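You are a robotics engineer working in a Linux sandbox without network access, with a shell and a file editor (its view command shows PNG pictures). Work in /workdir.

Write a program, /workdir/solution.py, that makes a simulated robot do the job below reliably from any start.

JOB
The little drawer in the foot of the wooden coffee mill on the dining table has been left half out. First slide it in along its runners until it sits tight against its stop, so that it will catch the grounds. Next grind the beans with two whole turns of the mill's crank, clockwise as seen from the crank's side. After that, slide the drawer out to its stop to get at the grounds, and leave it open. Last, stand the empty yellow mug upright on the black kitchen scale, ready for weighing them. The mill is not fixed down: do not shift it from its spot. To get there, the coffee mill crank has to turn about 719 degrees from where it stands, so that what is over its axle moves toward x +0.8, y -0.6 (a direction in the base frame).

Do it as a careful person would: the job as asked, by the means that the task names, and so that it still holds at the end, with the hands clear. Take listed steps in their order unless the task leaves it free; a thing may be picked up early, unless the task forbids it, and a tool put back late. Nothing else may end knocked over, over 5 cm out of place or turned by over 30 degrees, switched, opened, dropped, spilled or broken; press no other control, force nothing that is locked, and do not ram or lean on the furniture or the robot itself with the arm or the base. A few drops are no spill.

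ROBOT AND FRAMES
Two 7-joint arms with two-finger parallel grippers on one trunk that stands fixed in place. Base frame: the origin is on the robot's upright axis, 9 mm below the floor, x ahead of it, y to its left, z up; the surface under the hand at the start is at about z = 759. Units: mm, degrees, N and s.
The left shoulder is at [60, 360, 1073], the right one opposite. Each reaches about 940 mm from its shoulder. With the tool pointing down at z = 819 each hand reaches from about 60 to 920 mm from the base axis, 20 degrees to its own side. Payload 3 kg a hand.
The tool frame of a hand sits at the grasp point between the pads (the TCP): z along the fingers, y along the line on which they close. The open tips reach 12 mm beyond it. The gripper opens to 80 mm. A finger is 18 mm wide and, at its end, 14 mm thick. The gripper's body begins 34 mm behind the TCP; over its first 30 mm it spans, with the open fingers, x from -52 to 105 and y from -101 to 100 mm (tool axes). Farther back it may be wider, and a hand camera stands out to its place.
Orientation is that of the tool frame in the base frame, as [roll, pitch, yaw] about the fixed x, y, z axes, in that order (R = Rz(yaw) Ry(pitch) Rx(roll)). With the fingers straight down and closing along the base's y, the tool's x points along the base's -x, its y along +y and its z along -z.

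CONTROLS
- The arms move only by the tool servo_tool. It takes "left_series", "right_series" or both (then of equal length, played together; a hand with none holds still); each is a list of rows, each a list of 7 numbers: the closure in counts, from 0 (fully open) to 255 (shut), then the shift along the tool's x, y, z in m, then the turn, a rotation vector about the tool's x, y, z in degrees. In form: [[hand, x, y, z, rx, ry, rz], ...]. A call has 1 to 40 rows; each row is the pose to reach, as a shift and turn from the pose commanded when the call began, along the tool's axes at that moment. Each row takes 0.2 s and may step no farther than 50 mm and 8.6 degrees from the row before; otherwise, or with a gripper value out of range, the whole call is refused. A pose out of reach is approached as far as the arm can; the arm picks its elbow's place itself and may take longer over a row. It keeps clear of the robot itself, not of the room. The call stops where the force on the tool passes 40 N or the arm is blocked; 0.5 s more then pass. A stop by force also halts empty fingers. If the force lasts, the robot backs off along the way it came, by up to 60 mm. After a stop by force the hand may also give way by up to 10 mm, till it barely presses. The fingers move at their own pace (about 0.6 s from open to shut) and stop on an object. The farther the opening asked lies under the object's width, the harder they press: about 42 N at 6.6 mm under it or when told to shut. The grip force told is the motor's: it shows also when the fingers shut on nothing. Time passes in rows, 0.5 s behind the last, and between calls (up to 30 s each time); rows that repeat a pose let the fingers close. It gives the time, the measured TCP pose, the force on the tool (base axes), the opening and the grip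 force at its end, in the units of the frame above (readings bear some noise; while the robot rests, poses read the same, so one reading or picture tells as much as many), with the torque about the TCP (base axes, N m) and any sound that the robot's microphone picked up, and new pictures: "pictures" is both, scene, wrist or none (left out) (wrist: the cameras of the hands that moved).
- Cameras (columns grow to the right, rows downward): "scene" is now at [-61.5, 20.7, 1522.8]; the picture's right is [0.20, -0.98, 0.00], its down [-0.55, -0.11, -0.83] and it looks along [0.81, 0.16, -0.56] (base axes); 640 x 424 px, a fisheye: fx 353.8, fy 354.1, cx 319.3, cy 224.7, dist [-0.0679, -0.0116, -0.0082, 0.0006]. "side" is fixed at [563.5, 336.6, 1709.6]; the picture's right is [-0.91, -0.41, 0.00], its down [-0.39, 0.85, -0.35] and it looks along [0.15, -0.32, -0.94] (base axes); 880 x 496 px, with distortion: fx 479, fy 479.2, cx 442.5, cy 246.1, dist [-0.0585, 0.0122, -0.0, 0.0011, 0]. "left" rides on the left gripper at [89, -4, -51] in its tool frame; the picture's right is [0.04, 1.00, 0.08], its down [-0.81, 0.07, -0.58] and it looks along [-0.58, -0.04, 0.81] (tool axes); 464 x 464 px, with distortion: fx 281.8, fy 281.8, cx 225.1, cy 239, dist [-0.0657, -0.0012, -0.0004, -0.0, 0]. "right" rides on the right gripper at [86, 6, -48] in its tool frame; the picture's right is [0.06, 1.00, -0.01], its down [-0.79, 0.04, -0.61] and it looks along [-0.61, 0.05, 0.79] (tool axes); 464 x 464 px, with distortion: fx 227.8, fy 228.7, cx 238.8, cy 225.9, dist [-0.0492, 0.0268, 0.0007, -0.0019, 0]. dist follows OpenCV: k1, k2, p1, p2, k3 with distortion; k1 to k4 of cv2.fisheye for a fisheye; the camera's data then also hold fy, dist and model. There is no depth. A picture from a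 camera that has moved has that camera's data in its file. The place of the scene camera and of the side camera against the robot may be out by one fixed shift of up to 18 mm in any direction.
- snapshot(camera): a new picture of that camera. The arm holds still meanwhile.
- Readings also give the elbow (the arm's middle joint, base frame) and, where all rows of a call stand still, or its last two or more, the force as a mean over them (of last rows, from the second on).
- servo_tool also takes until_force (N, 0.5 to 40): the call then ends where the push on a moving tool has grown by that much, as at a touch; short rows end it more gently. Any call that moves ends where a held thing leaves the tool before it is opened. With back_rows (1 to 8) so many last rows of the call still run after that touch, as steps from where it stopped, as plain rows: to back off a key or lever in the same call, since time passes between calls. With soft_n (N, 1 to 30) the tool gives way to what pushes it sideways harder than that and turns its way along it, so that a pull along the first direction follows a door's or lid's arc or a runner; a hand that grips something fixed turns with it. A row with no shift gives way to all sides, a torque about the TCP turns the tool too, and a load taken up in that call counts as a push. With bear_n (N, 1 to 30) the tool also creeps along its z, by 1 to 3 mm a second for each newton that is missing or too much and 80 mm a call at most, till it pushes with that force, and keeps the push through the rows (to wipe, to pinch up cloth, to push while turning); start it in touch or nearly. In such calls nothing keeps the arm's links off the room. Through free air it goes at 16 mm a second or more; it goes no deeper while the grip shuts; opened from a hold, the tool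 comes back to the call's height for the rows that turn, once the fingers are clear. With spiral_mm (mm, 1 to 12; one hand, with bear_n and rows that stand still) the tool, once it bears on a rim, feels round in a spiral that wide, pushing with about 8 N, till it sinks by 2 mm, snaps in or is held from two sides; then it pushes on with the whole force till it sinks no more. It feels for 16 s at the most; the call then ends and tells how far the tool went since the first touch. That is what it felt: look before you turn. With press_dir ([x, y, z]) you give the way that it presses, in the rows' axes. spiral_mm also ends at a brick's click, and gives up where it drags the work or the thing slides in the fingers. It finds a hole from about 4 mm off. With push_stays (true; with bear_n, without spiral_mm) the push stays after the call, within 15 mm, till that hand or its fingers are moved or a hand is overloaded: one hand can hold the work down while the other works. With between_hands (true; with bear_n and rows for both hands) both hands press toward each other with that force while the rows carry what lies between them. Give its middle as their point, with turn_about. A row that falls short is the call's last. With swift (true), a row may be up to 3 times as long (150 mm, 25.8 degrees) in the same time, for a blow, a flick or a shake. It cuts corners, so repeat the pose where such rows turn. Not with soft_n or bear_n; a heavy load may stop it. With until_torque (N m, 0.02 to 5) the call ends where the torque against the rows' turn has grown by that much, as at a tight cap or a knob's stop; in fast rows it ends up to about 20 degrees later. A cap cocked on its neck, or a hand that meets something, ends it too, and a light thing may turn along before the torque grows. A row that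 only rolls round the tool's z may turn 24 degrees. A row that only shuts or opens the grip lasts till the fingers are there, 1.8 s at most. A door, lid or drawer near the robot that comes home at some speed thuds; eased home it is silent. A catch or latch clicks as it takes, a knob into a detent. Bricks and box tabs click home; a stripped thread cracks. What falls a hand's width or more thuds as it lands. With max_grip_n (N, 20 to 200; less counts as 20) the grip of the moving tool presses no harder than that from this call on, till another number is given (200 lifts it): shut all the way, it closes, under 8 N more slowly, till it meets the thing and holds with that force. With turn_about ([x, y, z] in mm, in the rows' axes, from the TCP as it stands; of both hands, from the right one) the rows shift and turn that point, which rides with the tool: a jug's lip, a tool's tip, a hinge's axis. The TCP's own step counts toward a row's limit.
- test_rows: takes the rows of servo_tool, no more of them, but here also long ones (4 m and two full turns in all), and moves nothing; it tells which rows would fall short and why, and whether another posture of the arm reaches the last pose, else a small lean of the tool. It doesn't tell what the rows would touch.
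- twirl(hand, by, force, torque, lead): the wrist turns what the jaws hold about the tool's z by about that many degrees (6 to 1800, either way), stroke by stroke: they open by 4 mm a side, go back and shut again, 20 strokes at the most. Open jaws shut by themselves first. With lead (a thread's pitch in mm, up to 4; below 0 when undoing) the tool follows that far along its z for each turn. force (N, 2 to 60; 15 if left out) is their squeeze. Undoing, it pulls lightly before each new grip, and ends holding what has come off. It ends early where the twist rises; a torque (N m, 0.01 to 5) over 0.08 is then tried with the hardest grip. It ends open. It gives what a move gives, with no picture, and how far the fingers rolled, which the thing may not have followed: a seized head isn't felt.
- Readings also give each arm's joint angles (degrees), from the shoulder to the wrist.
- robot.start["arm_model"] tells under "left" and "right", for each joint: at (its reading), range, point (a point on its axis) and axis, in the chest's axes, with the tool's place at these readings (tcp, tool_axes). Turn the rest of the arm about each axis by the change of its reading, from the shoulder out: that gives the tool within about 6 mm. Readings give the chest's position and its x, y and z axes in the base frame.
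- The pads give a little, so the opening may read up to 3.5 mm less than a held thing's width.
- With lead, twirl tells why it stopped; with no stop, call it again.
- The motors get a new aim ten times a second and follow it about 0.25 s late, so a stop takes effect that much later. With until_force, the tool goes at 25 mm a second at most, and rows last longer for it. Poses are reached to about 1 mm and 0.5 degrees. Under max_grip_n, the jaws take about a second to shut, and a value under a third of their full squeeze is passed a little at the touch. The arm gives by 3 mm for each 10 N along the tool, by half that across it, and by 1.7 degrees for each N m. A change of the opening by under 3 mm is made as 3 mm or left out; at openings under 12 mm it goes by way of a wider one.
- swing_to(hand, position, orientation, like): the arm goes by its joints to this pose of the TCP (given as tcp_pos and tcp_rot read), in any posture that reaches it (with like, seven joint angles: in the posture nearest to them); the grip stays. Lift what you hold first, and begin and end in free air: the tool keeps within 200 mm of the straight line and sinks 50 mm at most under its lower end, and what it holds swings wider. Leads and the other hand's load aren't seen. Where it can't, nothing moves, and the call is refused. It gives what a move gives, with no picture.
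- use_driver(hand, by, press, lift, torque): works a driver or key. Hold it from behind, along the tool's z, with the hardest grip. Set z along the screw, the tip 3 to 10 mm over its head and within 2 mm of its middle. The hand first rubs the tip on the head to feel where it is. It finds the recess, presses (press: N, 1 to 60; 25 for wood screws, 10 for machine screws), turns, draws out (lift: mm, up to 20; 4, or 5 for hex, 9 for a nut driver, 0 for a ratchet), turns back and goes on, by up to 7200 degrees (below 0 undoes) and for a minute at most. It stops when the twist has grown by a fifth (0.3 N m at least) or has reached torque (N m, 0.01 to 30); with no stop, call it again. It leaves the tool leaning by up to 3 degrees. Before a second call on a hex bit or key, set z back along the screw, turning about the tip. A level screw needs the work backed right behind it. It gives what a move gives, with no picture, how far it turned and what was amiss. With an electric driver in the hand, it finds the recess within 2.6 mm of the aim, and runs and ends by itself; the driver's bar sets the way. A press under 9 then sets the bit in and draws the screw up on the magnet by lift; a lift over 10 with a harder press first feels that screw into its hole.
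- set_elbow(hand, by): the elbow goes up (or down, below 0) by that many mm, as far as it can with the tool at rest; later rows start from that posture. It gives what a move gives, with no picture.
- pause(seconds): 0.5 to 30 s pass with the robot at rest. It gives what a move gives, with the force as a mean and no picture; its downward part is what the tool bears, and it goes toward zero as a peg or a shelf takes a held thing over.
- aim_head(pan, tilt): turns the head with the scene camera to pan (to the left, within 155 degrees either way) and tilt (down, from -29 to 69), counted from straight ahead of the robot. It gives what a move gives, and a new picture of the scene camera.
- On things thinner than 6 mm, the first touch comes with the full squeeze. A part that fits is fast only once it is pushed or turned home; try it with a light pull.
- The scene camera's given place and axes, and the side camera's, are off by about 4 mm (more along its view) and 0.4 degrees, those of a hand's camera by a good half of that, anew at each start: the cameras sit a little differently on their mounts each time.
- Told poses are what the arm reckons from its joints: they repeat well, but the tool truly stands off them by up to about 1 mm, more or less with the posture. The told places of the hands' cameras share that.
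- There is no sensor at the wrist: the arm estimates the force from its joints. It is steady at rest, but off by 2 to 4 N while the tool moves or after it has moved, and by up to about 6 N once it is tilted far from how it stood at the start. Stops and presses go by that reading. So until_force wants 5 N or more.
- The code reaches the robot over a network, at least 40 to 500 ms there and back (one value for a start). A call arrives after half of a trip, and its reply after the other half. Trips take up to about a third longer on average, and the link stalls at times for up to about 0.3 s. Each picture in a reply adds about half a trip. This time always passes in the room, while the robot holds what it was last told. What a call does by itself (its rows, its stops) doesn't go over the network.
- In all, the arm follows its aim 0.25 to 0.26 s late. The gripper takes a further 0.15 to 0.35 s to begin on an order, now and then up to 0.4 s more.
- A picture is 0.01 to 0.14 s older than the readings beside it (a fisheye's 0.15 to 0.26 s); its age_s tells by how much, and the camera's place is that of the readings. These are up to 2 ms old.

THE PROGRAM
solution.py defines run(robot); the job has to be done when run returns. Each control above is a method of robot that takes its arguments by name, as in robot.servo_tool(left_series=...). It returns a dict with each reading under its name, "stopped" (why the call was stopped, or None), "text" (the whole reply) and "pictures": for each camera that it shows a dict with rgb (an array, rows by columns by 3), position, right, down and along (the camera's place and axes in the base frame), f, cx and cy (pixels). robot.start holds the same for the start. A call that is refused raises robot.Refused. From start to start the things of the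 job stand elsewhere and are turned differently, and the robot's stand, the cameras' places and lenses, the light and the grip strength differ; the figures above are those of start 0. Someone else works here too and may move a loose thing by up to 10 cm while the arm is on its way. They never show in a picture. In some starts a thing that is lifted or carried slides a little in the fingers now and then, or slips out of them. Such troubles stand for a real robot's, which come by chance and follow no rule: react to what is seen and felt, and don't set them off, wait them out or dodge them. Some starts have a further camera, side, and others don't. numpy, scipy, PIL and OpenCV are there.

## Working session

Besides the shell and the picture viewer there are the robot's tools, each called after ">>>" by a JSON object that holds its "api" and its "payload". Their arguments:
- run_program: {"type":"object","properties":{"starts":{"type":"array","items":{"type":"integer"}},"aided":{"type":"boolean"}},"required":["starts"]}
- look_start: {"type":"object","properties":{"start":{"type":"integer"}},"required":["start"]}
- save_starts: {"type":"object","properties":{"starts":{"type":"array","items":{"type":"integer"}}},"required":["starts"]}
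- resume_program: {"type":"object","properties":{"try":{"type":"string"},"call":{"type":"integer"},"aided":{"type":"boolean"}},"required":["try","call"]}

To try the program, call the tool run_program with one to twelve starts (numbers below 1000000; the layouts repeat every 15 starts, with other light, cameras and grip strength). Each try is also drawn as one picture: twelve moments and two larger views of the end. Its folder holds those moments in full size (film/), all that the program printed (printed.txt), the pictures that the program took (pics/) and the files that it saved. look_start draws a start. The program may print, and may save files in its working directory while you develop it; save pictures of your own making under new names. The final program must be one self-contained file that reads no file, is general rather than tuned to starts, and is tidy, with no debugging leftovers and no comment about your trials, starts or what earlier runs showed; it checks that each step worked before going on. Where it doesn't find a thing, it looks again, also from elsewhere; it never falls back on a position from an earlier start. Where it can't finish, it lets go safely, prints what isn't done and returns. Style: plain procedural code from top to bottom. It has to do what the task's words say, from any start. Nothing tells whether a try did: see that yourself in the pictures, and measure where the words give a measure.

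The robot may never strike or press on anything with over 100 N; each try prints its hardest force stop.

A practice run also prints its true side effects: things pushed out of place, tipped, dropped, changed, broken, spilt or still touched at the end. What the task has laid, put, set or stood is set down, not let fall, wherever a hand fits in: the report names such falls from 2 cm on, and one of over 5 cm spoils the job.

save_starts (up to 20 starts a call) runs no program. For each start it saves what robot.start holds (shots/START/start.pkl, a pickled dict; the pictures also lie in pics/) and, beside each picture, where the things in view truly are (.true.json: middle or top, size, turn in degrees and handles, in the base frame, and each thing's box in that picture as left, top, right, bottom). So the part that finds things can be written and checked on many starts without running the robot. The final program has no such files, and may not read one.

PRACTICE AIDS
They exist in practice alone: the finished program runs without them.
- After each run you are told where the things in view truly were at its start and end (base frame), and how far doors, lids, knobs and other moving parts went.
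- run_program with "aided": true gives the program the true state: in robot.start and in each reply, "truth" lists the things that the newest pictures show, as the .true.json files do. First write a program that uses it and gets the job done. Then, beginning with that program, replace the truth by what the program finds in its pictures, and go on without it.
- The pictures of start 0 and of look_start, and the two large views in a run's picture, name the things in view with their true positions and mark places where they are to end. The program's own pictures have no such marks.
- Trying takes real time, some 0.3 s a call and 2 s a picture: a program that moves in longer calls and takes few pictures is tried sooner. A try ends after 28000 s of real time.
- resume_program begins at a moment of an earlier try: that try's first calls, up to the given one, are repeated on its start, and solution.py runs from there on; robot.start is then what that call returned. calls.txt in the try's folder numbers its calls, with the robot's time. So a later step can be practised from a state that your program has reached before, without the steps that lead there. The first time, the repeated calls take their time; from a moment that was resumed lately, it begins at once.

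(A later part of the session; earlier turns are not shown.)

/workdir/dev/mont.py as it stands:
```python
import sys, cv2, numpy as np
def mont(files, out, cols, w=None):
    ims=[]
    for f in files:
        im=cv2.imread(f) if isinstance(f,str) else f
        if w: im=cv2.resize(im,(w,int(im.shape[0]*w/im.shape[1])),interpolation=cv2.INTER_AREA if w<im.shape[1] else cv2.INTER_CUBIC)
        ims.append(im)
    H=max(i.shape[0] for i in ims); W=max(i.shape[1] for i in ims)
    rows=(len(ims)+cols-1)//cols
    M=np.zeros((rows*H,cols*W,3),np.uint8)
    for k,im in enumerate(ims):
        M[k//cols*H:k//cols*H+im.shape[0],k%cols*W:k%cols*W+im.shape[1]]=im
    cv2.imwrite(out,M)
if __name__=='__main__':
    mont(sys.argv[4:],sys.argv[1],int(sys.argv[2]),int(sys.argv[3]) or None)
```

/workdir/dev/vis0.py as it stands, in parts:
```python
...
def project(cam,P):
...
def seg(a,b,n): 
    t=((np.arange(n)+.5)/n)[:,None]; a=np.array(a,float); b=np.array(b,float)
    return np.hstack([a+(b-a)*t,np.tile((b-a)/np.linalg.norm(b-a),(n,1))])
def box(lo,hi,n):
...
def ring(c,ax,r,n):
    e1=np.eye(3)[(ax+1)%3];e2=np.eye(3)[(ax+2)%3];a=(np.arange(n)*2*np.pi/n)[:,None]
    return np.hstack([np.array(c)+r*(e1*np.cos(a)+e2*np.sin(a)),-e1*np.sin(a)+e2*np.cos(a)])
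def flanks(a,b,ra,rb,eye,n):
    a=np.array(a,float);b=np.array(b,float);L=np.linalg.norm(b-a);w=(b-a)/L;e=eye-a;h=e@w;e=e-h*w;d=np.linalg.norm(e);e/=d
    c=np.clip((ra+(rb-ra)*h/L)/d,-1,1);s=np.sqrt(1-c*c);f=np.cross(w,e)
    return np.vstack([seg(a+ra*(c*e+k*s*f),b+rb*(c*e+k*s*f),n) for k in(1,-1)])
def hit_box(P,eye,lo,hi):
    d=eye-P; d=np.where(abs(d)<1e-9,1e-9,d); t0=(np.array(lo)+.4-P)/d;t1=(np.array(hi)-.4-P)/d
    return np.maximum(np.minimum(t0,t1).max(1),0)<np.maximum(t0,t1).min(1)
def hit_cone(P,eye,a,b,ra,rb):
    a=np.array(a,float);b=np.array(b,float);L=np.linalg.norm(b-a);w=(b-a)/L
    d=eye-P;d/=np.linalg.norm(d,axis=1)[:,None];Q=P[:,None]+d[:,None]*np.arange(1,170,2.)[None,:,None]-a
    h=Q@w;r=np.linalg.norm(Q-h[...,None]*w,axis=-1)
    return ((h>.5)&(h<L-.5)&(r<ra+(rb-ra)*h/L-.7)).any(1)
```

View /workdir/dev/m1.png

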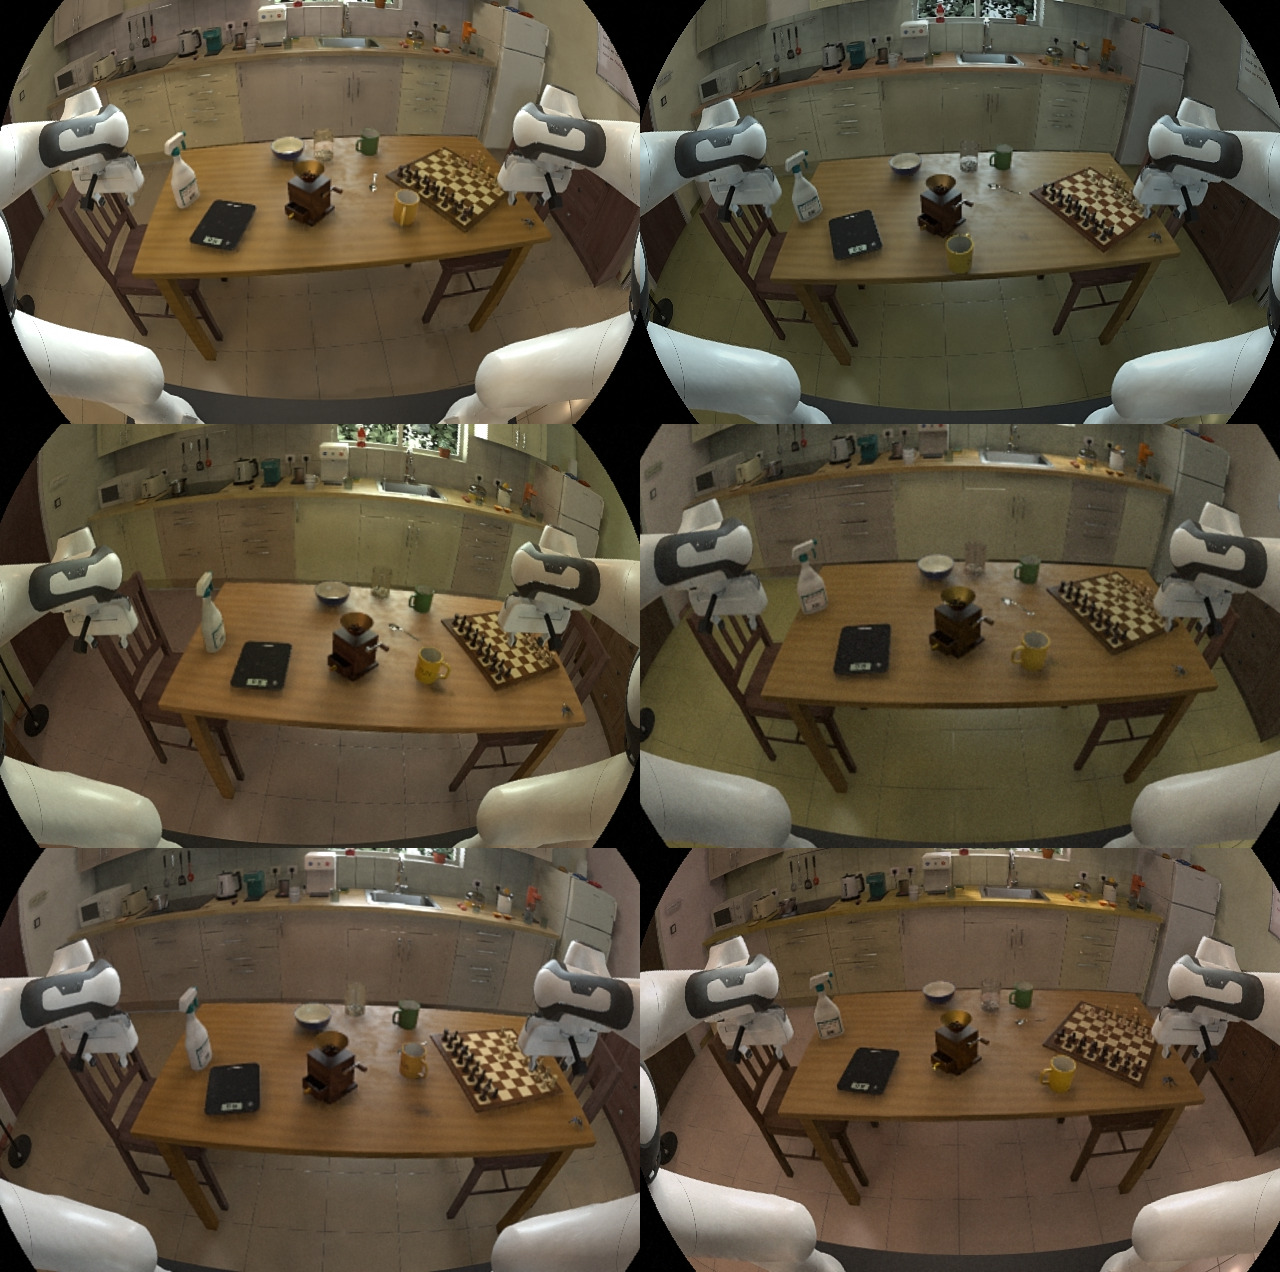

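View /workdir/dev/m2.png

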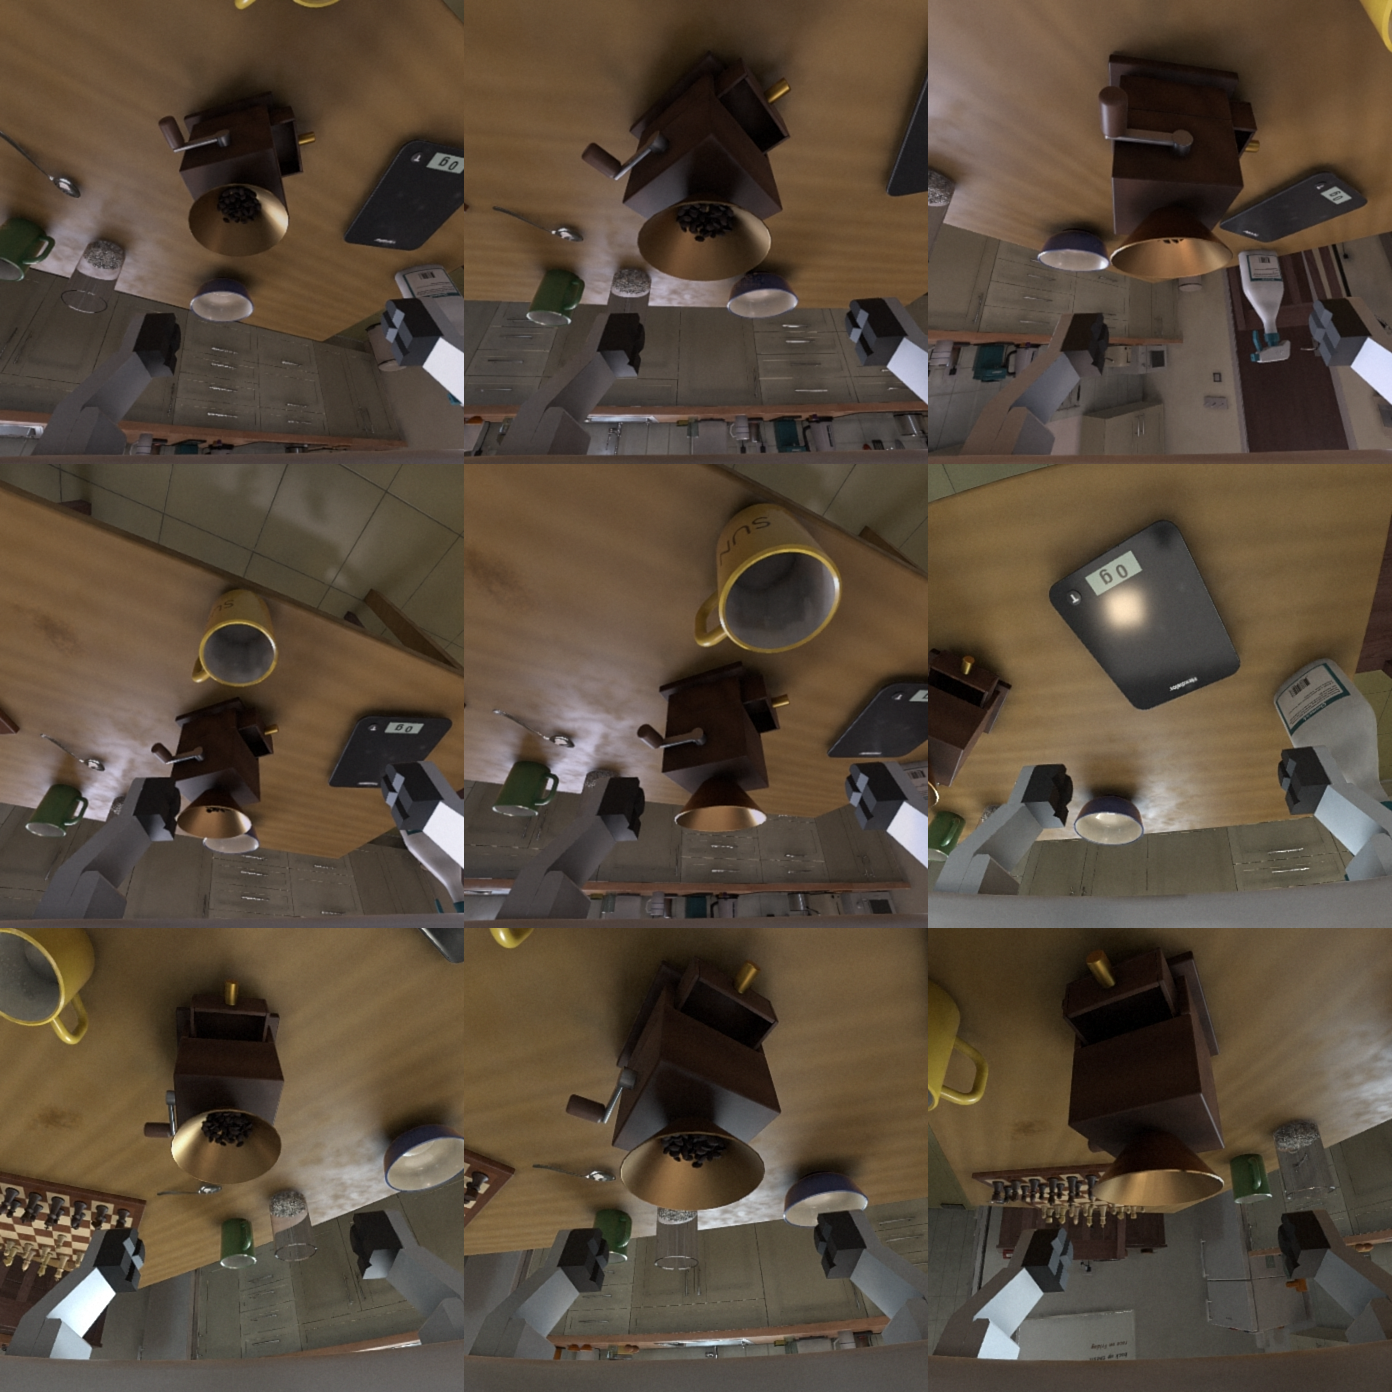

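>>> {"api": "run_program", "payload": {"starts": [23,24,25,26,27,28,29], "aided": true}}

```text
start 23: the program ran to its end; ended at 32 s after 23 calls; force stops 0; side effects: mill drawer was not taken as far as it goes; picture: runs/010_start23/film.png
truly, at the start (base frame, mm): coffee mill drawer middle [739.0, 66.0, 771.0], slid to 25.8 (shut 0.0, open 65.0); coffee mill crank middle [740.0, -32.0, 838.0], turned to 1.4 degrees (shut 0.0, open 360.0); mug middle [825.0, -145.0, 789.0], turned 42.0 degrees; kitchen scale pan top [727.0, 350.0, 761.0], turned -105.0 degrees; kitchen scale tare button middle [612.0, 325.0, 762.0], slid to -0.0 (shut 0.0, open 2.0); kitchen scale middle [710.0, 355.0, 752.0], turned -105.0 degrees; chess queen middle [759.0, -430.0, 789.0], turned -138.0 degrees; chess bishop middle [725.0, -460.0, 785.0], turned -138.0 degrees; chess king middle [792.0, -400.0, 792.0], turned -138.0 degrees; coffee mill middle [764.0, 42.0, 829.0], turned -134.0 degrees; chess knight middle [692.0, -490.0, 782.0], turned -138.0 degrees; chess bishop middle [826.0, -370.0, 785.0], turned -138.0 degrees; chess rook middle [658.0, -521.0, 779.0], turned -138.0 degrees; chess knight middle [859.0, -340.0, 782.0], turned -138.0 degrees; chess pawn middle [755.0, -494.0, 776.0], turned 132.0 degrees; chess pawn middle [789.0, -464.0, 776.0], turned 132.0 degrees
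truly, at the end (base frame, mm): coffee mill drawer middle [739.0, 66.0, 771.0], slid to 25.8 (shut 0.0, open 65.0); coffee mill crank middle [740.0, -32.0, 838.0], turned to 1.4 degrees (shut 0.0, open 360.0); mug middle [825.0, -145.0, 789.0], turned 42.0 degrees; kitchen scale pan top [727.0, 350.0, 761.0], turned -105.0 degrees; coffee mill middle [764.0, 42.0, 829.0], turned -134.0 degrees; kitchen scale middle [710.0, 355.0, 752.0], turned -105.0 degrees; chess rook middle [658.0, -521.0, 779.0], turned -138.0 degrees; chess knight middle [692.0, -490.0, 782.0], turned -138.0 degrees; chess pawn middle [689.0, -554.0, 776.0], turned 132.0 degrees; chess bishop middle [725.0, -460.0, 785.0], turned -138.0 degrees; chess pawn middle [722.0, -524.0, 776.0], turned 132.0 degrees; chess queen middle [759.0, -430.0, 789.0], turned -138.0 degrees; chess pawn middle [755.0, -494.0, 776.0], turned 132.0 degrees
truly, parts that move: coffee mill drawer slides from 0 (shut) to 65 (open) mm: 25.8 at the start, 25.8 to 25.8 on the way, 25.8 at the end; coffee mill crank turns from 0 (shut) to 360 (open) degrees: 1.4 at the start, 1.4 to 1.4 on the way, 1.4 at the end; kitchen scale tare button slides from 0 (shut) to 2 (open) mm: -0 at the start, -0 to -0 on the way, -0 at the end

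start 24: the program ran to its end; ended at 34 s after 23 calls; force stops 0; side effects: mill drawer was not taken as far as it goes; picture: runs/010_start24/film.png
truly, at the start (base frame, mm): coffee mill drawer middle [807.0, -64.0, 768.0], slid to 27.1 (shut 0.0, open 65.0); coffee mill crank middle [795.0, -162.0, 834.0], turned to 1.4 degrees (shut 0.0, open 360.0); mug middle [719.0, -338.0, 786.0], turned 66.0 degrees; kitchen scale pan top [833.0, 209.0, 758.0], turned -78.0 degrees; kitchen scale tare button middle [743.0, 134.0, 759.0], slid to -0.0 (shut 0.0, open 2.0); kitchen scale middle [816.0, 205.0, 749.0], turned -78.0 degrees; coffee mill middle [829.0, -92.0, 826.0], turned -142.0 degrees; spray bottle trigger middle [1019.0, 333.0, 965.0], turned to -0.0 degrees (shut 0.0, open 20.0)
truly, at the end (base frame, mm): coffee mill drawer middle [807.0, -64.0, 768.0], slid to 27.1 (shut 0.0, open 65.0); coffee mill crank middle [795.0, -162.0, 834.0], turned to 1.4 degrees (shut 0.0, open 360.0); mug middle [719.0, -338.0, 786.0], turned 66.0 degrees; kitchen scale pan top [833.0, 209.0, 758.0], turned -78.0 degrees; coffee mill middle [829.0, -92.0, 826.0], turned -142.0 degrees; kitchen scale tare button middle [743.0, 134.0, 759.0], slid to -0.0 (shut 0.0, open 2.0); kitchen scale middle [816.0, 205.0, 749.0], turned -78.0 degrees; spray bottle trigger middle [1019.0, 333.0, 965.0], turned to -0.0 degrees (shut 0.0, open 20.0); spray bottle middle [1004.0, 367.0, 875.0], turned 113.0 degrees
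truly, parts that move: coffee mill drawer slides from 0 (shut) to 65 (open) mm: 27.1 at the start, 27.1 to 27.1 on the way, 27.1 at the end; coffee mill crank turns from 0 (shut) to 360 (open) degrees: 1.4 at the start, 1.4 to 1.4 on the way, 1.4 at the end; kitchen scale tare button slides from 0 (shut) to 2 (open) mm: -0 at the start, -0 to -0 on the way, -0 at the end; spray bottle trigger turns from 0 (shut) to 20 (open) degrees: -0 at the start, -0 to -0 on the way, -0 at the end

start 25: the program ran to its end; ended at 37 s after 23 calls; force stops 0; side effects: mill drawer was not taken as far as it goes; picture: runs/010_start25/film.png
truly, at the start (base frame, mm): coffee mill drawer middle [787.0, 61.0, 781.0], slid to 31.9 (shut 0.0, open 65.0); coffee mill crank middle [799.0, -41.0, 848.0], turned to 1.4 degrees (shut 0.0, open 360.0); mug middle [668.0, -234.0, 800.0], turned 124.0 degrees; kitchen scale pan top [770.0, 331.0, 772.0], turned -103.0 degrees; kitchen scale tare button middle [656.0, 301.0, 773.0], slid to -0.0 (shut 0.0, open 2.0); chess rook middle [780.0, -454.0, 790.0], turned -173.0 degrees; chess knight middle [824.0, -449.0, 793.0], turned -173.0 degrees; chess pawn middle [785.0, -498.0, 787.0], turned 97.0 degrees; kitchen scale middle [752.0, 335.0, 763.0], turned -103.0 degrees; chess pawn middle [830.0, -493.0, 787.0], turned 97.0 degrees; chess bishop middle [869.0, -443.0, 796.0], turned -173.0 degrees; coffee mill middle [818.0, 34.0, 839.0], turned -131.0 degrees; chess pawn middle [874.0, -488.0, 787.0], turned 97.0 degrees; chess queen middle [914.0, -438.0, 800.0], turned -173.0 degrees
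truly, at the end (base frame, mm): coffee mill drawer middle [787.0, 61.0, 781.0], slid to 31.9 (shut 0.0, open 65.0); coffee mill crank middle [799.0, -41.0, 848.0], turned to 1.4 degrees (shut 0.0, open 360.0); mug middle [668.0, -234.0, 800.0], turned 124.0 degrees; kitchen scale pan top [770.0, 331.0, 772.0], turned -103.0 degrees; coffee mill middle [818.0, 34.0, 839.0], turned -131.0 degrees; kitchen scale tare button middle [656.0, 301.0, 773.0], slid to -0.0 (shut 0.0, open 2.0); kitchen scale middle [752.0, 335.0, 763.0], turned -103.0 degrees; spray bottle trigger middle [989.0, 487.0, 979.0], turned to -0.0 degrees (shut 0.0, open 20.0)
truly, parts that move: coffee mill drawer slides from 0 (shut) to 65 (open) mm: 31.9 at the start, 31.9 to 31.9 on the way, 31.9 at the end; coffee mill crank turns from 0 (shut) to 360 (open) degrees: 1.4 at the start, 1.4 to 1.4 on the way, 1.4 at the end; kitchen scale tare button slides from 0 (shut) to 2 (open) mm: -0 at the start, -0 to -0 on the way, -0 at the end; spray bottle trigger turns from 0 (shut) to 20 (open) degrees: -0 at the start, -0 to -0 on the way, -0 at the end

start 26: the program ran to its end; ended at 31 s after 23 calls; force stops 0; side effects: mill drawer was not taken as far as it goes; picture: runs/010_start26/film.png
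truly, at the start (base frame, mm): coffee mill drawer middle [751.0, 60.0, 771.0], slid to 30.0 (shut 0.0, open 65.0); coffee mill crank middle [761.0, -40.0, 838.0], turned to 1.4 degrees (shut 0.0, open 360.0); mug middle [842.0, -146.0, 790.0], turned 72.0 degrees; kitchen scale pan top [721.0, 332.0, 762.0], turned -93.0 degrees; kitchen scale tare button middle [614.0, 283.0, 763.0], slid to -0.0 (shut 0.0, open 2.0); kitchen scale middle [703.0, 333.0, 753.0], turned -93.0 degrees; coffee mill middle [780.0, 35.0, 829.0], turned -131.0 degrees; spray bottle trigger middle [901.0, 465.0, 969.0], turned to -0.0 degrees (shut 0.0, open 20.0); spray bottle middle [871.0, 486.0, 878.0], turned 146.0 degrees; chess rook middle [771.0, -445.0, 780.0], turned -161.0 degrees; chess knight middle [813.0, -430.0, 783.0], turned -161.0 degrees; chess bishop middle [856.0, -415.0, 786.0], turned -161.0 degrees; chess pawn middle [786.0, -487.0, 777.0], turned 109.0 degrees; chess queen middle [898.0, -400.0, 790.0], turned -161.0 degrees; chess pawn middle [828.0, -472.0, 777.0], turned 109.0 degrees
truly, at the end (base frame, mm): coffee mill drawer middle [751.0, 60.0, 771.0], slid to 30.0 (shut 0.0, open 65.0); coffee mill crank middle [761.0, -40.0, 838.0], turned to 1.4 degrees (shut 0.0, open 360.0); mug middle [842.0, -146.0, 790.0], turned 72.0 degrees; kitchen scale pan top [721.0, 332.0, 762.0], turned -93.0 degrees; coffee mill middle [780.0, 35.0, 829.0], turned -131.0 degrees; kitchen scale tare button middle [614.0, 283.0, 763.0], slid to -0.0 (shut 0.0, open 2.0); kitchen scale middle [703.0, 333.0, 753.0], turned -93.0 degrees; spray bottle middle [871.0, 486.0, 878.0], turned 146.0 degrees
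truly, parts that move: coffee mill drawer slides from 0 (shut) to 65 (open) mm: 30 at the start, 30 to 30 on the way, 30 at the end; coffee mill crank turns from 0 (shut) to 360 (open) degrees: 1.4 at the start, 1.4 to 1.4 on the way, 1.4 at the end; kitchen scale tare button slides from 0 (shut) to 2 (open) mm: -0 at the start, -0 to -0 on the way, -0 at the end; spray bottle trigger turns from 0 (shut) to 20 (open) degrees: -0 at the start, -0 to -0 on the way, -0 at the end

start 27: the program ran to its end; ended at 34 s after 23 calls; force stops 0; side effects: mill drawer was not taken as far as it goes; picture: runs/010_start27/film.png
truly, at the start (base frame, mm): coffee mill drawer middle [805.0, 70.0, 768.0], slid to 34.0 (shut 0.0, open 65.0); coffee mill crank middle [822.0, -32.0, 835.0], turned to 1.4 degrees (shut 0.0, open 360.0); mug middle [841.0, -281.0, 786.0], turned -137.0 degrees; kitchen scale pan top [768.0, 336.0, 758.0], turned -92.0 degrees; kitchen scale tare button middle [662.0, 286.0, 759.0], slid to -0.0 (shut 0.0, open 2.0); kitchen scale middle [750.0, 337.0, 749.0], turned -92.0 degrees; coffee mill middle [838.0, 44.0, 826.0], turned -129.0 degrees; chess rook middle [851.0, -413.0, 776.0], turned -171.0 degrees; chess knight middle [895.0, -405.0, 779.0], turned -171.0 degrees; chess pawn middle [858.0, -457.0, 773.0], turned 99.0 degrees
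truly, at the end (base frame, mm): coffee mill drawer middle [805.0, 70.0, 768.0], slid to 34.0 (shut 0.0, open 65.0); coffee mill crank middle [822.0, -32.0, 835.0], turned to 1.4 degrees (shut 0.0, open 360.0); mug middle [841.0, -281.0, 786.0], turned -137.0 degrees; kitchen scale pan top [768.0, 336.0, 758.0], turned -92.0 degrees; coffee mill middle [838.0, 44.0, 826.0], turned -129.0 degrees; kitchen scale tare button middle [662.0, 286.0, 759.0], slid to -0.0 (shut 0.0, open 2.0); kitchen scale middle [750.0, 337.0, 749.0], turned -92.0 degrees; spray bottle trigger middle [986.0, 529.0, 966.0], turned to -0.0 degrees (shut 0.0, open 20.0)
truly, parts that move: coffee mill drawer slides from 0 (shut) to 65 (open) mm: 34 at the start, 34 to 34 on the way, 34 at the end; coffee mill crank turns from 0 (shut) to 360 (open) degrees: 1.4 at the start, 1.4 to 1.4 on the way, 1.4 at the end; kitchen scale tare button slides from 0 (shut) to 2 (open) mm: -0 at the start, -0 to -0 on the way, -0 at the end; spray bottle trigger turns from 0 (shut) to 20 (open) degrees: -0 at the start, -0 to -0 on the way, -0 at the end

start 28: the program ran to its end; ended at 29 s after 23 calls; force stops 0; side effects: mill drawer was not taken as far as it goes; picture: runs/010_start28/film.png
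truly, at the start (base frame, mm): coffee mill drawer middle [818.0, 17.0, 786.0], slid to 30.0 (shut 0.0, open 65.0); coffee mill crank middle [819.0, -83.0, 853.0], turned to 1.4 degrees (shut 0.0, open 360.0); mug middle [688.0, -195.0, 805.0], turned 84.0 degrees; kitchen scale pan top [819.0, 298.0, 777.0], turned -107.0 degrees; kitchen scale tare button middle [703.0, 276.0, 778.0], slid to -0.0 (shut 0.0, open 2.0); kitchen scale middle [801.0, 303.0, 768.0], turned -107.0 degrees
truly, at the end (base frame, mm): coffee mill drawer middle [818.0, 17.0, 786.0], slid to 30.0 (shut 0.0, open 65.0); coffee mill crank middle [819.0, -83.0, 853.0], turned to 1.4 degrees (shut 0.0, open 360.0); mug middle [688.0, -195.0, 805.0], turned 84.0 degrees; kitchen scale pan top [819.0, 298.0, 777.0], turned -107.0 degrees; coffee mill middle [845.0, -10.0, 844.0], turned -136.0 degrees; kitchen scale tare button middle [703.0, 276.0, 778.0], slid to -0.0 (shut 0.0, open 2.0); kitchen scale middle [801.0, 303.0, 768.0], turned -107.0 degrees; spray bottle trigger middle [949.0, 476.0, 984.0], turned to -0.0 degrees (shut 0.0, open 20.0); chess rook middle [740.0, -566.0, 795.0], turned -145.0 degrees; teaspoon middle [1021.0, -242.0, 766.0], turned 99.0 degrees
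truly, parts that move: coffee mill drawer slides from 0 (shut) to 65 (open) mm: 30 at the start, 30 to 30 on the way, 30 at the end; coffee mill crank turns from 0 (shut) to 360 (open) degrees: 1.4 at the start, 1.4 to 1.4 on the way, 1.4 at the end; kitchen scale tare button slides from 0 (shut) to 2 (open) mm: -0 at the start, -0 to -0 on the way, -0 at the end; spray bottle trigger turns from 0 (shut) to 20 (open) degrees: -0 at the start, -0 to -0 on the way, -0 at the end

start 29: the program ran to its end; ended at 36 s after 23 calls; force stops 0; side effects: mill drawer was not taken as far as it goes; picture: runs/010_start29/film.png
truly, at the start (base frame, mm): coffee mill drawer middle [763.0, 73.0, 777.0], slid to 31.8 (shut 0.0, open 65.0); coffee mill crank middle [776.0, -28.0, 843.0], turned to 1.4 degrees (shut 0.0, open 360.0); mug middle [867.0, -217.0, 795.0], turned 110.0 degrees; kitchen scale pan top [737.0, 355.0, 767.0], turned -68.0 degrees; kitchen scale tare button middle [661.0, 265.0, 768.0], slid to -0.0 (shut 0.0, open 2.0); kitchen scale middle [720.0, 348.0, 758.0], turned -68.0 degrees; coffee mill middle [794.0, 48.0, 835.0], turned -129.0 degrees; chess rook middle [757.0, -468.0, 785.0], turned -156.0 degrees; chess knight middle [798.0, -450.0, 788.0], turned -156.0 degrees; chess bishop middle [839.0, -431.0, 791.0], turned -156.0 degrees; chess pawn middle [775.0, -509.0, 782.0], turned 114.0 degrees; spray bottle middle [831.0, 560.0, 884.0], turned -175.0 degrees; chess pawn middle [816.0, -491.0, 782.0], turned 114.0 degrees; chess queen middle [880.0, -413.0, 795.0], turned -156.0 degrees; chess pawn middle [857.0, -472.0, 782.0], turned 114.0 degrees; chess king middle [921.0, -394.0, 798.0], turned -156.0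 degrees
truly, at the end (base frame, mm): coffee mill drawer middle [763.0, 73.0, 777.0], slid to 31.8 (shut 0.0, open 65.0); coffee mill crank middle [776.0, -28.0, 843.0], turned to 1.4 degrees (shut 0.0, open 360.0); mug middle [867.0, -217.0, 795.0], turned 110.0 degrees; kitchen scale pan top [737.0, 355.0, 767.0], turned -68.0 degrees; coffee mill middle [794.0, 48.0, 835.0], turned -129.0 degrees; kitchen scale middle [720.0, 348.0, 758.0], turned -68.0 degrees; chess rook middle [757.0, -468.0, 785.0], turned -156.0 degrees; teaspoon middle [1000.0, -164.0, 756.0], turned 93.0 degrees
truly, parts that move: coffee mill drawer slides from 0 (shut) to 65 (open) mm: 31.8 at the start, 31.8 to 31.8 on the way, 31.8 at the end; coffee mill crank turns from 0 (shut) to 360 (open) degrees: 1.4 at the start, 1.4 to 1.4 on the way, 1.4 at the end; kitchen scale tare button slides from 0 (shut) to 2 (open) mm: -0 at the start, -0 to -0 on the way, -0 at the end; spray bottle trigger turns from 0 (shut) to 20 (open) degrees: -0 at the start, -0 to -0 on the way, -0 at the end
```

```bash
cd /workdir; cat > dev/data.py <<'E'
import pickle,glob,numpy as np
def load(s):
    v=pickle.load(open(glob.glob(f'/workdir/runs/0[01][09]_start{s}/views.pkl')[0],'rb'))
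    T={}
    for x in v:
        for t in x[3]: T.setdefault(t['name'],t)
    cr=T['coffee mill crank']; a=np.array(cr['axis']); a/=np.linalg.norm(a)
    C=np.array(cr['pivot'])+50*a; z=T['mug']['foot_top_z'][0]
    mill=dict(x=C[0],y=C[1],z=z,yaw=np.degrees(np.arctan2(a[1],a[0]))+90,drawer=T['coffee mill drawer']['now'],crank=1.4)
    m=T['mug'];y=np.radians(m['yaw'])
    mug=dict(x=m['centre'][0]-19.5*np.cos(y),y=m['centre'][1]-19.5*np.sin(y),z=z,yaw=m['yaw'])
    p=T['kitchen scale pan'];y=np.radians(p['yaw']+90)
    scale=dict(x=p['top'][0]-18*np.cos(y),y=p['top'][1]-18*np.sin(y),z=z,yaw=p['yaw']+90)
    return v,dict(mill=mill,mug=mug,scale=scale),T
E
cat > dev/t1.py <<'E'
import sys,pickle; sys.path.insert(0,'dev')
from mont import *
from data import *
from vis0 import *
o=[]
for s in range(15,30):
    v,t,T=load(s)
    m=t['mug'];c=v[5][1];uv=project(c,np.array([m['x'],m['y'],m['z']+60.]))
    im=cv2.getRectSubPix(c['rgb'][...,::-1].copy(),(260,260),tuple(map(float,uv)))
    o.append(im)
    mi=t['mill'];a=np.radians(mi['yaw']);d=np.array([m['x']-mi['x'],m['y']-mi['y']])
    print(s,'mill',np.round([mi[k] for k in mi],1),'mug in mill frame',np.round([d@[np.cos(a),np.sin(a)],d@[-np.sin(a),np.cos(a)]]),'handle',round((m['yaw']-mi['yaw'])%360),'mug',np.round([m['x'],m['y']]),'scale',np.round(list(t['scale'].values())))
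mont(o,'dev/m1.png',5)
o=[]
for s in range(15,30):
    v,t,T=load(s); o.append(v[6][1]['rgb'][:330,...,::-1])
mont(o,'dev/m2.png',5,300)
E
python3 dev/t1.py
```

```text
15 mill [809.7  35.7 759.  140.7  30.    1.4] mug in mill frame [-168.  270.] handle 19 mug [ 768. -280.] scale [727. 323. 759. -12.]
16 mill [833.5  53.  741.  139.5  30.    1.4] mug in mill frame [116. 179.] handle 198 mug [629.  -7.] scale [755. 359. 741.  23.]
17 mill [ 760.9 -118.6  748.   128.9   28.2    1.4] mug in mill frame [-141.  194.] handle 108 mug [ 699. -350.] scale [747. 176. 748.  -5.]
18 mill [804.1   3.6 746.  135.4  34.2   1.4] mug in mill frame [-83. 225.] handle 337 mug [ 705. -215.] scale [753. 295. 746.   6.]
19 mill [755.8 -10.2 756.  132.6  30.    1.4] mug in mill frame [-239.  124.] handle 75 mug [ 826. -270.] scale [728. 290. 756.   9.]
20 mill [832.3  48.3 753.  136.6  34.1   1.4] mug in mill frame [-136.  327.] handle 328 mug [ 706. -283.] scale [767. 346. 753.  -7.]
21 mill [828.5 -47.  743.  131.3  30.    1.4] mug in mill frame [ -2. 252.] handle 339 mug [ 641. -214.] scale [790. 255. 743. -20.]
22 mill [803.5  26.  754.  139.5  30.    1.4] mug in mill frame [-116.   92.] handle 40 mug [ 831. -119.] scale [734. 336. 754. -11.]
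23 mill [762.9  41.8 743.  135.8  25.8   1.4] mug in mill frame [-174.  110.] handle 266 mug [ 811. -158.] scale [710. 355. 743. -15.]
24 mill [827.3 -92.1 740.  128.1  27.1   1.4] mug in mill frame [-136.  254.] handle 298 mug [ 711. -356.] scale [815. 205. 740.  12.]
25 mill [816.8  33.8 754.  139.   31.9   1.4] mug in mill frame [-82. 305.] handle 345 mug [ 679. -250.] scale [752. 335. 754. -13.]
26 mill [778.5  34.  744.  139.5  30.    1.4] mug in mill frame [-173.  114.] handle 293 mug [ 836. -165.] scale [703. 333. 744.  -3.]
27 mill [837.4  42.9 740.  141.1  34.    1.4] mug in mill frame [-209.  230.] handle 82 mug [ 855. -268.] scale [750. 337. 740.  -2.]
28 mill [844.1 -11.4 759.  133.8  30.    1.4] mug in mill frame [-37. 255.] handle 310 mug [ 686. -214.] scale [802. 303. 759. -17.]
29 mill [793.   46.5 749.  140.3  31.8   1.4] mug in mill frame [-242.  165.] handle 330 mug [ 874. -235.] scale [720. 348. 749.  22.]
```

View /workdir/dev/m1.png

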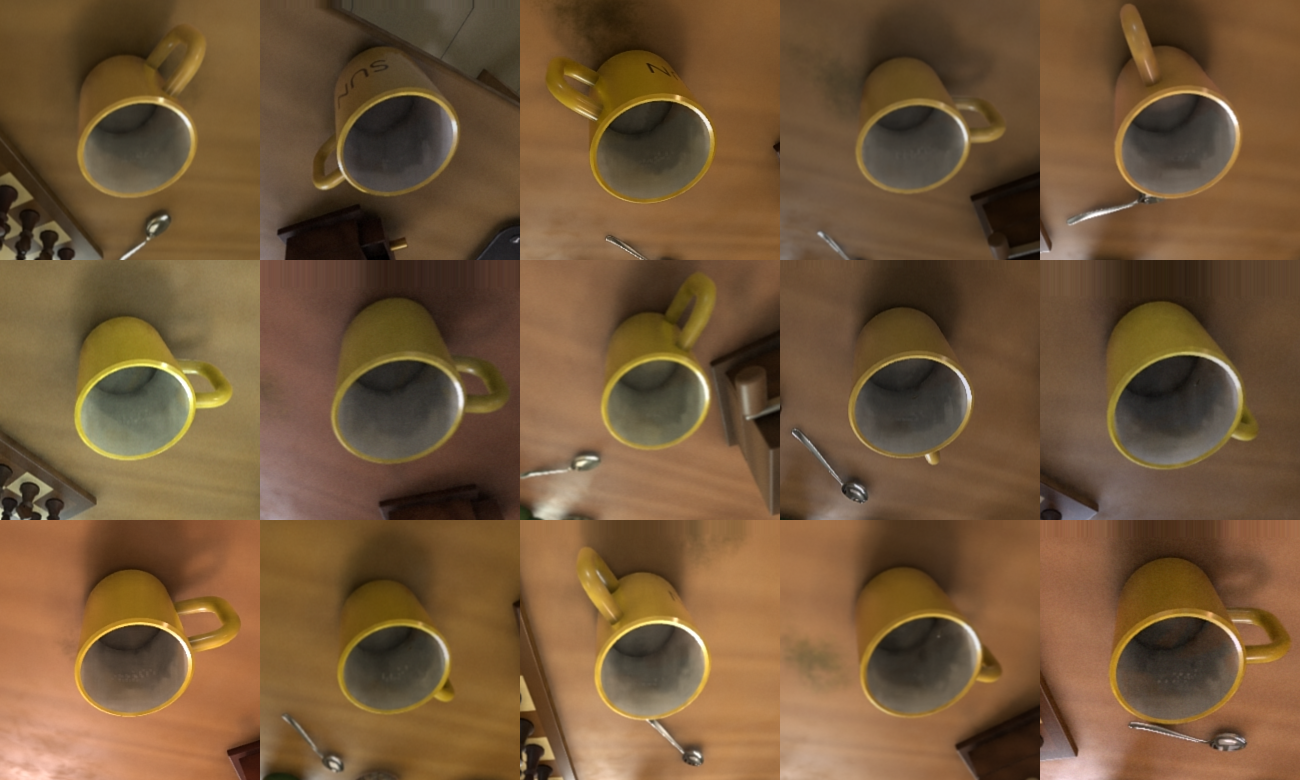

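View /workdir/dev/m2.png

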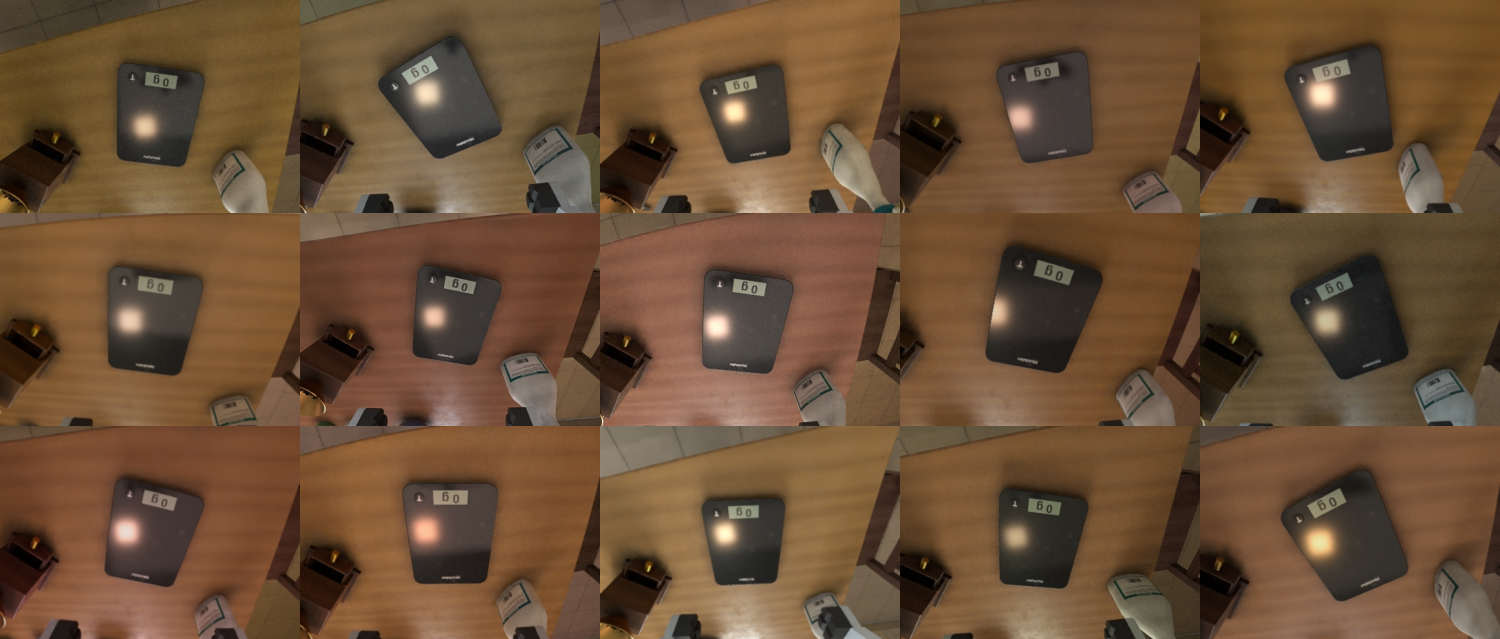

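```bash
cd /workdir; cat > dev/fit2.py <<'E'
import sys; sys.path.insert(0,'dev')
from vis0 import *
from data import *
from mont import mont
from scipy.spatial.transform import Rotation as Rot
GAM=float(sys.argv[1])
DM=dict(pw=59,ph=12,bx=49.5,bh=125,fr0=17,fr1=50,fh=169,dw=39.5,dz0=13,dz1=54,df=50,kr=6,kl=72,kz=34,hr=8.5,h0=62,h1=92,hub=7.5,hy=63,ay=60,ar=4)
DG=dict(ro=39,rb=37,ri=35,h=92,hr=5,x1=60,z1=78,x2=73,z2=64,x3=70,z3=40,x4=56,z4=25,z0=76,z5=22)
DS=dict(a=110,b=85,c=14,l0=-98,l1=-66,l2=-34,l3=34,h=18)
def model(kind,p,eye):
    B=[];C=[];E=[]
    if kind=='mill':
        d=p['drawer'];a=np.radians(p['crank']);hx,hz=-50*np.cos(a),95-50*np.sin(a)
        B=[([-p['pw'],-p['pw'],0],[p['pw'],p['pw'],p['ph']],(10,10,1)),([-p['bx'],-p['bx'],p['ph']],[p['bx'],p['bx'],p['bh']],(10,10,10)),([0,-p['dw'],p['dz0']],[p['df']+d,p['dw'],p['dz1']],(10,8,4))]
        C=[([0,0,p['bh']],[0,0,p['fh']],p['fr0'],p['fr1'],2),([p['df']+d,0,p['kz']],[p['kl']+d,0,p['kz']],p['kr'],p['kr'],0),([hx,p['h0'],hz],[hx,p['h1'],hz],p['hr'],p['hr'],1),([0,50,95],[0,p['hy'],95],p['hub'],p['hub'],1),([0,p['ay'],95],[hx,p['ay'],hz],p['ar'],p['ar'],None)]
    if kind=='mug':
        C=[([0,0,0],[0,0,p['h']],p['rb'],p['ro'],2)]
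        H=[(39,p['z0'])]+[(p[f'x{i}'],p[f'z{i}']) for i in range(1,5)]+[(38,p['z5'])]
        C+=[([a[0],0,a[1]],[b[0],0,b[1]],p['hr'],p['hr'],None) for a,b in zip(H,H[1:])]
        E=[ring([0,0,p['h']],2,p['ri'],40)]
    if kind=='scale':
        a,b,c,h=p['a'],p['b'],p['c'],p['h']
        E=[seg([-a+c,s*b,h],[a-c,s*b,h],16) for s in(1,-1)]+[seg([s*a,-b+c,h],[s*a,b-c,h],16) for s in(1,-1)]
        E+=[seg([p['l0'],p[k],h],[p['l1'],p[k],h],4) for k in('l2','l3')]+[seg([p[k],p['l2'],h],[p[k],p['l3'],h],8) for k in('l0','l1')]
    E+=[box(*b) for b in B]
    for a,b,ra,rb,ax in C:
        E+=[flanks(a,b,ra,rb,eye,6)]
        if ax is not None:E+=[ring(b,ax,rb,40 if rb>20 else 12),ring(a,ax,ra,24 if ra>20 else 12)]
    return np.vstack(E),B,C
def camof(p,h,c):
    c=dict(c);A=np.array([c['right'],c['down'],c['along']]).T
    c['position']=c['position']+A@[p[h+str(i)] for i in range(3)]
    dR=Rot.from_rotvec(A@[p[h+str(i)] for i in range(3,6)],degrees=True).as_matrix()
    for n in('right','down','along'):c[n]=dR@c[n]
    return c
def pts(kind,p,s,vis=False):
    c=camof(p,s[0],s[1]);R=Rot.from_euler('z',p['yaw'],degrees=True).as_matrix();o=np.array([p['x'],p['y'],p['z']])
    eye=R.T@(c['position']-o);E,B,C=model(kind,p,eye)
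    uv=project(c,E[:,:3]@R.T+o)
    if not vis:return uv
    t=project(c,(E[:,:3]+E[:,3:])@R.T+o)-uv;t/=np.linalg.norm(t,axis=1)[:,None]
    v=np.ones(len(E),bool)
    for lo,hi,n in B:v&=~hit_box(E[:,:3],eye,lo,hi)
    for a,b,ra,rb,ax in C:v&=~hit_cone(E[:,:3],eye,a,b,ra,rb)
    v&=(uv>8).all(1)&(uv<455).all(1)
    return uv,np.stack([-t[:,1],t[:,0]],1),v
def draw(kind,p,s):
    uv,n,v=pts(kind,p,s,True);im=(255*(s[1]['rgb'][...,::-1]/255.)**.55).astype(np.uint8)
    c=uv[v].mean(0).astype(int);x0,y0=max(0,c[0]-110),max(0,c[1]-110);im=cv2.resize(im[y0:y0+220,x0:x0+220],None,fx=2,fy=2,interpolation=cv2.INTER_CUBIC)
    for q in uv[v]:cv2.circle(im,tuple(np.round(((q-[x0,y0]+.5)*2-.5)).astype(int)),1,(0,255,0),-1)
    return im
def fit(kind,P0,sig,sh,reach):
    p=dict(P0);names=list(sig)
    ims=[cv2.GaussianBlur(16*((s[1]['rgb'].astype(np.float32)+4)/259)**GAM,(0,0),.8) for s in sh]
    for rr in reach:
        J=[];r=[];W=[]
        for s,im in zip(sh,ims):
            uv,n,v=pts(kind,p,s,True);uv,n=uv[v],n[v]
            t=np.arange(-rr-1,rr+1.01,.25);Q=uv[:,None]+n[:,None]*t[None,:,None]
            pr=cv2.remap(im,Q[...,0].astype(np.float32),Q[...,1].astype(np.float32),cv2.INTER_CUBIC)
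            g=np.linalg.norm(pr[:,8:]-pr[:,:-8],axis=2)/2;t=t[4:-4];k=(g*np.exp(-.5*(t/rr)**2)).argmax(1);gm=g[np.arange(len(g)),k]
            ok=(k>0)&(k<len(t)-1);w=np.minimum(gm/.6,1)*ok*(gm>.15);res=t[k]
            w=w/(1+(res/(.35*rr))**2)
            J.append(np.stack([((pts(kind,{**p,k:p[k]+.05},s)[v]-uv)*n).sum(1)/.05 for k in names],1));r.append(res);W.append(w)
        J=np.vstack(J);r=np.hstack(r);W=np.hstack(W)
        lam=np.array([1/sig[k]**2 for k in names])
        d=np.linalg.solve(J.T@(J*W[:,None])+np.diag(lam),J.T@(W*r)+lam*np.array([P0[k]-p[k] for k in names]))
        for k,x in zip(names,d):p[k]+=x
    return p
O={f'{h}{i}':0. for h in 'lr' for i in range(6)};OS={k:2.3 if int(k[1])<3 else .25 for k in O}
R={'mill':[],'mug':[],'scale':[]};o=[]
for s in range(15,30):
    v,t,T=load(s)
    sh=[(x[0][5],x[1]) for x in v if x[0].startswith('mill')]
    p=fit('mill',{**t['mill'],**DM,**O},{**dict(x=.4,y=.4,z=.3,yaw=.4,drawer=.1),**{k:3 for k in DM},**OS},sh,[6,5,4,3,3,2,2])
    R['mill'].append([p[k] for k in DM]);off={k:p[k] for k in O};print(s,np.round(list(off.values()),1))
    if s==20:o+=[draw('mill',p,sh[i]) for i in(1,2,4)]
    sh=[('r',x[1]) for x in v if x[0].startswith('mug')]
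    p=fit('mug',{**t['mug'],**DG,**off},{**dict(x=1,y=1,z=.3,yaw=.5),**{k:1.5 if k!='h' else .5 for k in DG}},sh,[4,3,3,2,2,2,2])
    R['mug'].append([p[k] for k in DG]+[p[k]-t['mug'][k] for k in 'xy'])
    if s in(15,17,25):o+=[draw('mug',p,sh[1])]
    sh=[('l',x[1]) for x in v if x[0].startswith('scale')]
    p=fit('scale',{**t['scale'],**DS,**off},{**dict(x=1,y=1,yaw=.5),**{k:5 for k in DS if k not in 'ch'}},sh,[10,8,6,4,3,3,2,2,2,2])
    R['scale'].append([p[k] for k in DS]+[p[k]-t['scale'][k] for k in 'xy'])
    if s in(15,17,25):o+=[draw('scale',p,sh[0])]
for k,D in(('mill',DM),('mug',DG),('scale',DS)):
    print(k,' '.join(f'{n}={m:.1f}±{s:.1f}' for n,m,s in zip(list(D)+['ex','ey'],np.median(R[k],0),np.std(R[k],0))))
mont(o,'dev/m1.png',3)
E
time python3 dev/fit2.py 0.5
```

```text
15 [ 0.1 -3.5  2.4  0.   0.2  0.1 -1.3  0.1 -2.3 -0.1  0.1  0.4]
16 [ 0.4 -1.6 -1.9  0.2  0.1 -0.  -0.3  1.6  0.8 -0.1  0.1  0. ]
17 [ 0.8 -3.1 -2.1  0.1  0.1  0.2  0.9 -0.3 -0.8 -0.   0.2  0. ]
18 [-2.4 -0.3  1.4  0.1  0.7 -0.2  0.  -0.7 -0.8 -0.4  0.3  0.1]
19 [ 0.7 -0.7  3.2  0.4  0.   0.2 -1.8  1.7 -3.3 -0.2  0.1  0.1]
20 [ 0.1 -0.5  1.1  0.1  0.3  0.1  0.1 -0.6 -0.9  0.2  0.1  0.4]
21 [ 3.   0.1  4.4  0.2  0.4 -0.3 -0.5 -0.8  1.1 -0.1  0.1  0.2]
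22 [ 1.7 -2.2 -0.3 -0.   0.  -0.2 -1.1  0.8  0.4 -0.   0.   0.2]
23 [ 1.2  1.3  0.3 -0.   0.3  0.1  1.6  1.2 -0.1 -0.1  0.2 -0. ]
24 [ 0.6  1.5  3.   0.1  0.   0.4  3.2 -0.5 -1.1 -0.   0.  -0. ]
25 [-1.4  2.3  0.2  0.2  0.2  0.2  0.1  0.1 -2.7 -0.2 -0.1  0.1]
26 [ 0.1 -1.8  0.6 -0.2  0.3 -0.3 -1.1  2.2 -5.1 -0.   0.3  0. ]
27 [-1.9  0.3  0.5  0.2 -0.2  0.1  0.4 -1.5  0.5  0.1  0.1  0. ]
28 [ 2.1 -0.8 -1.4  0.5 -0.2  0.2 -1.1  2.  -1.  -0.2 -0.2  0. ]
29 [ 0.7 -3.  -0.7 -0.1  0.3  0.1 -0.   1.7  3.6  0.3 -0.   0. ]
mill pw=59.0±0.4 ph=11.8±0.4 bx=49.1±0.2 bh=125.7±0.5 fr0=16.3±0.5 fr1=49.3±0.3 fh=170.3±0.5 dw=38.5±0.7 dz0=12.7±1.9 dz1=53.9±2.2 df=49.1±0.5 kr=4.9±0.7 kl=71.0±0.5 kz=34.3±0.9 hr=8.2±0.2 h0=60.4±0.4 h1=91.4±0.6 hub=6.9±0.5 hy=62.4±0.3 ay=58.4±0.6 ar=3.6±0.8
mug ro=39.2±0.9 rb=37.3±0.4 ri=35.8±0.2 h=92.1±0.2 hr=5.1±0.4 x1=60.5±0.7 z1=77.9±0.7 x2=70.9±0.8 z2=64.7±0.6 x3=70.0±0.4 z3=38.9±0.6 x4=56.7±0.5 z4=24.4±0.6 z0=76.0±0.5 z5=21.7±0.5 ex=0.0±0.6 ey=-0.4±0.7
scale a=109.2±1.5 b=84.7±1.2 c=14.0±0.0 l0=0.5±1.9 l1=-3.3±3.2 l2=-1.5±4.0 l3=-0.4±0.3 h=18.0±0.0 ex=0.0±0.1 ey=-0.0±0.4
real	0m34.607s
user	0m45.157s
sys	0m0.208s
```

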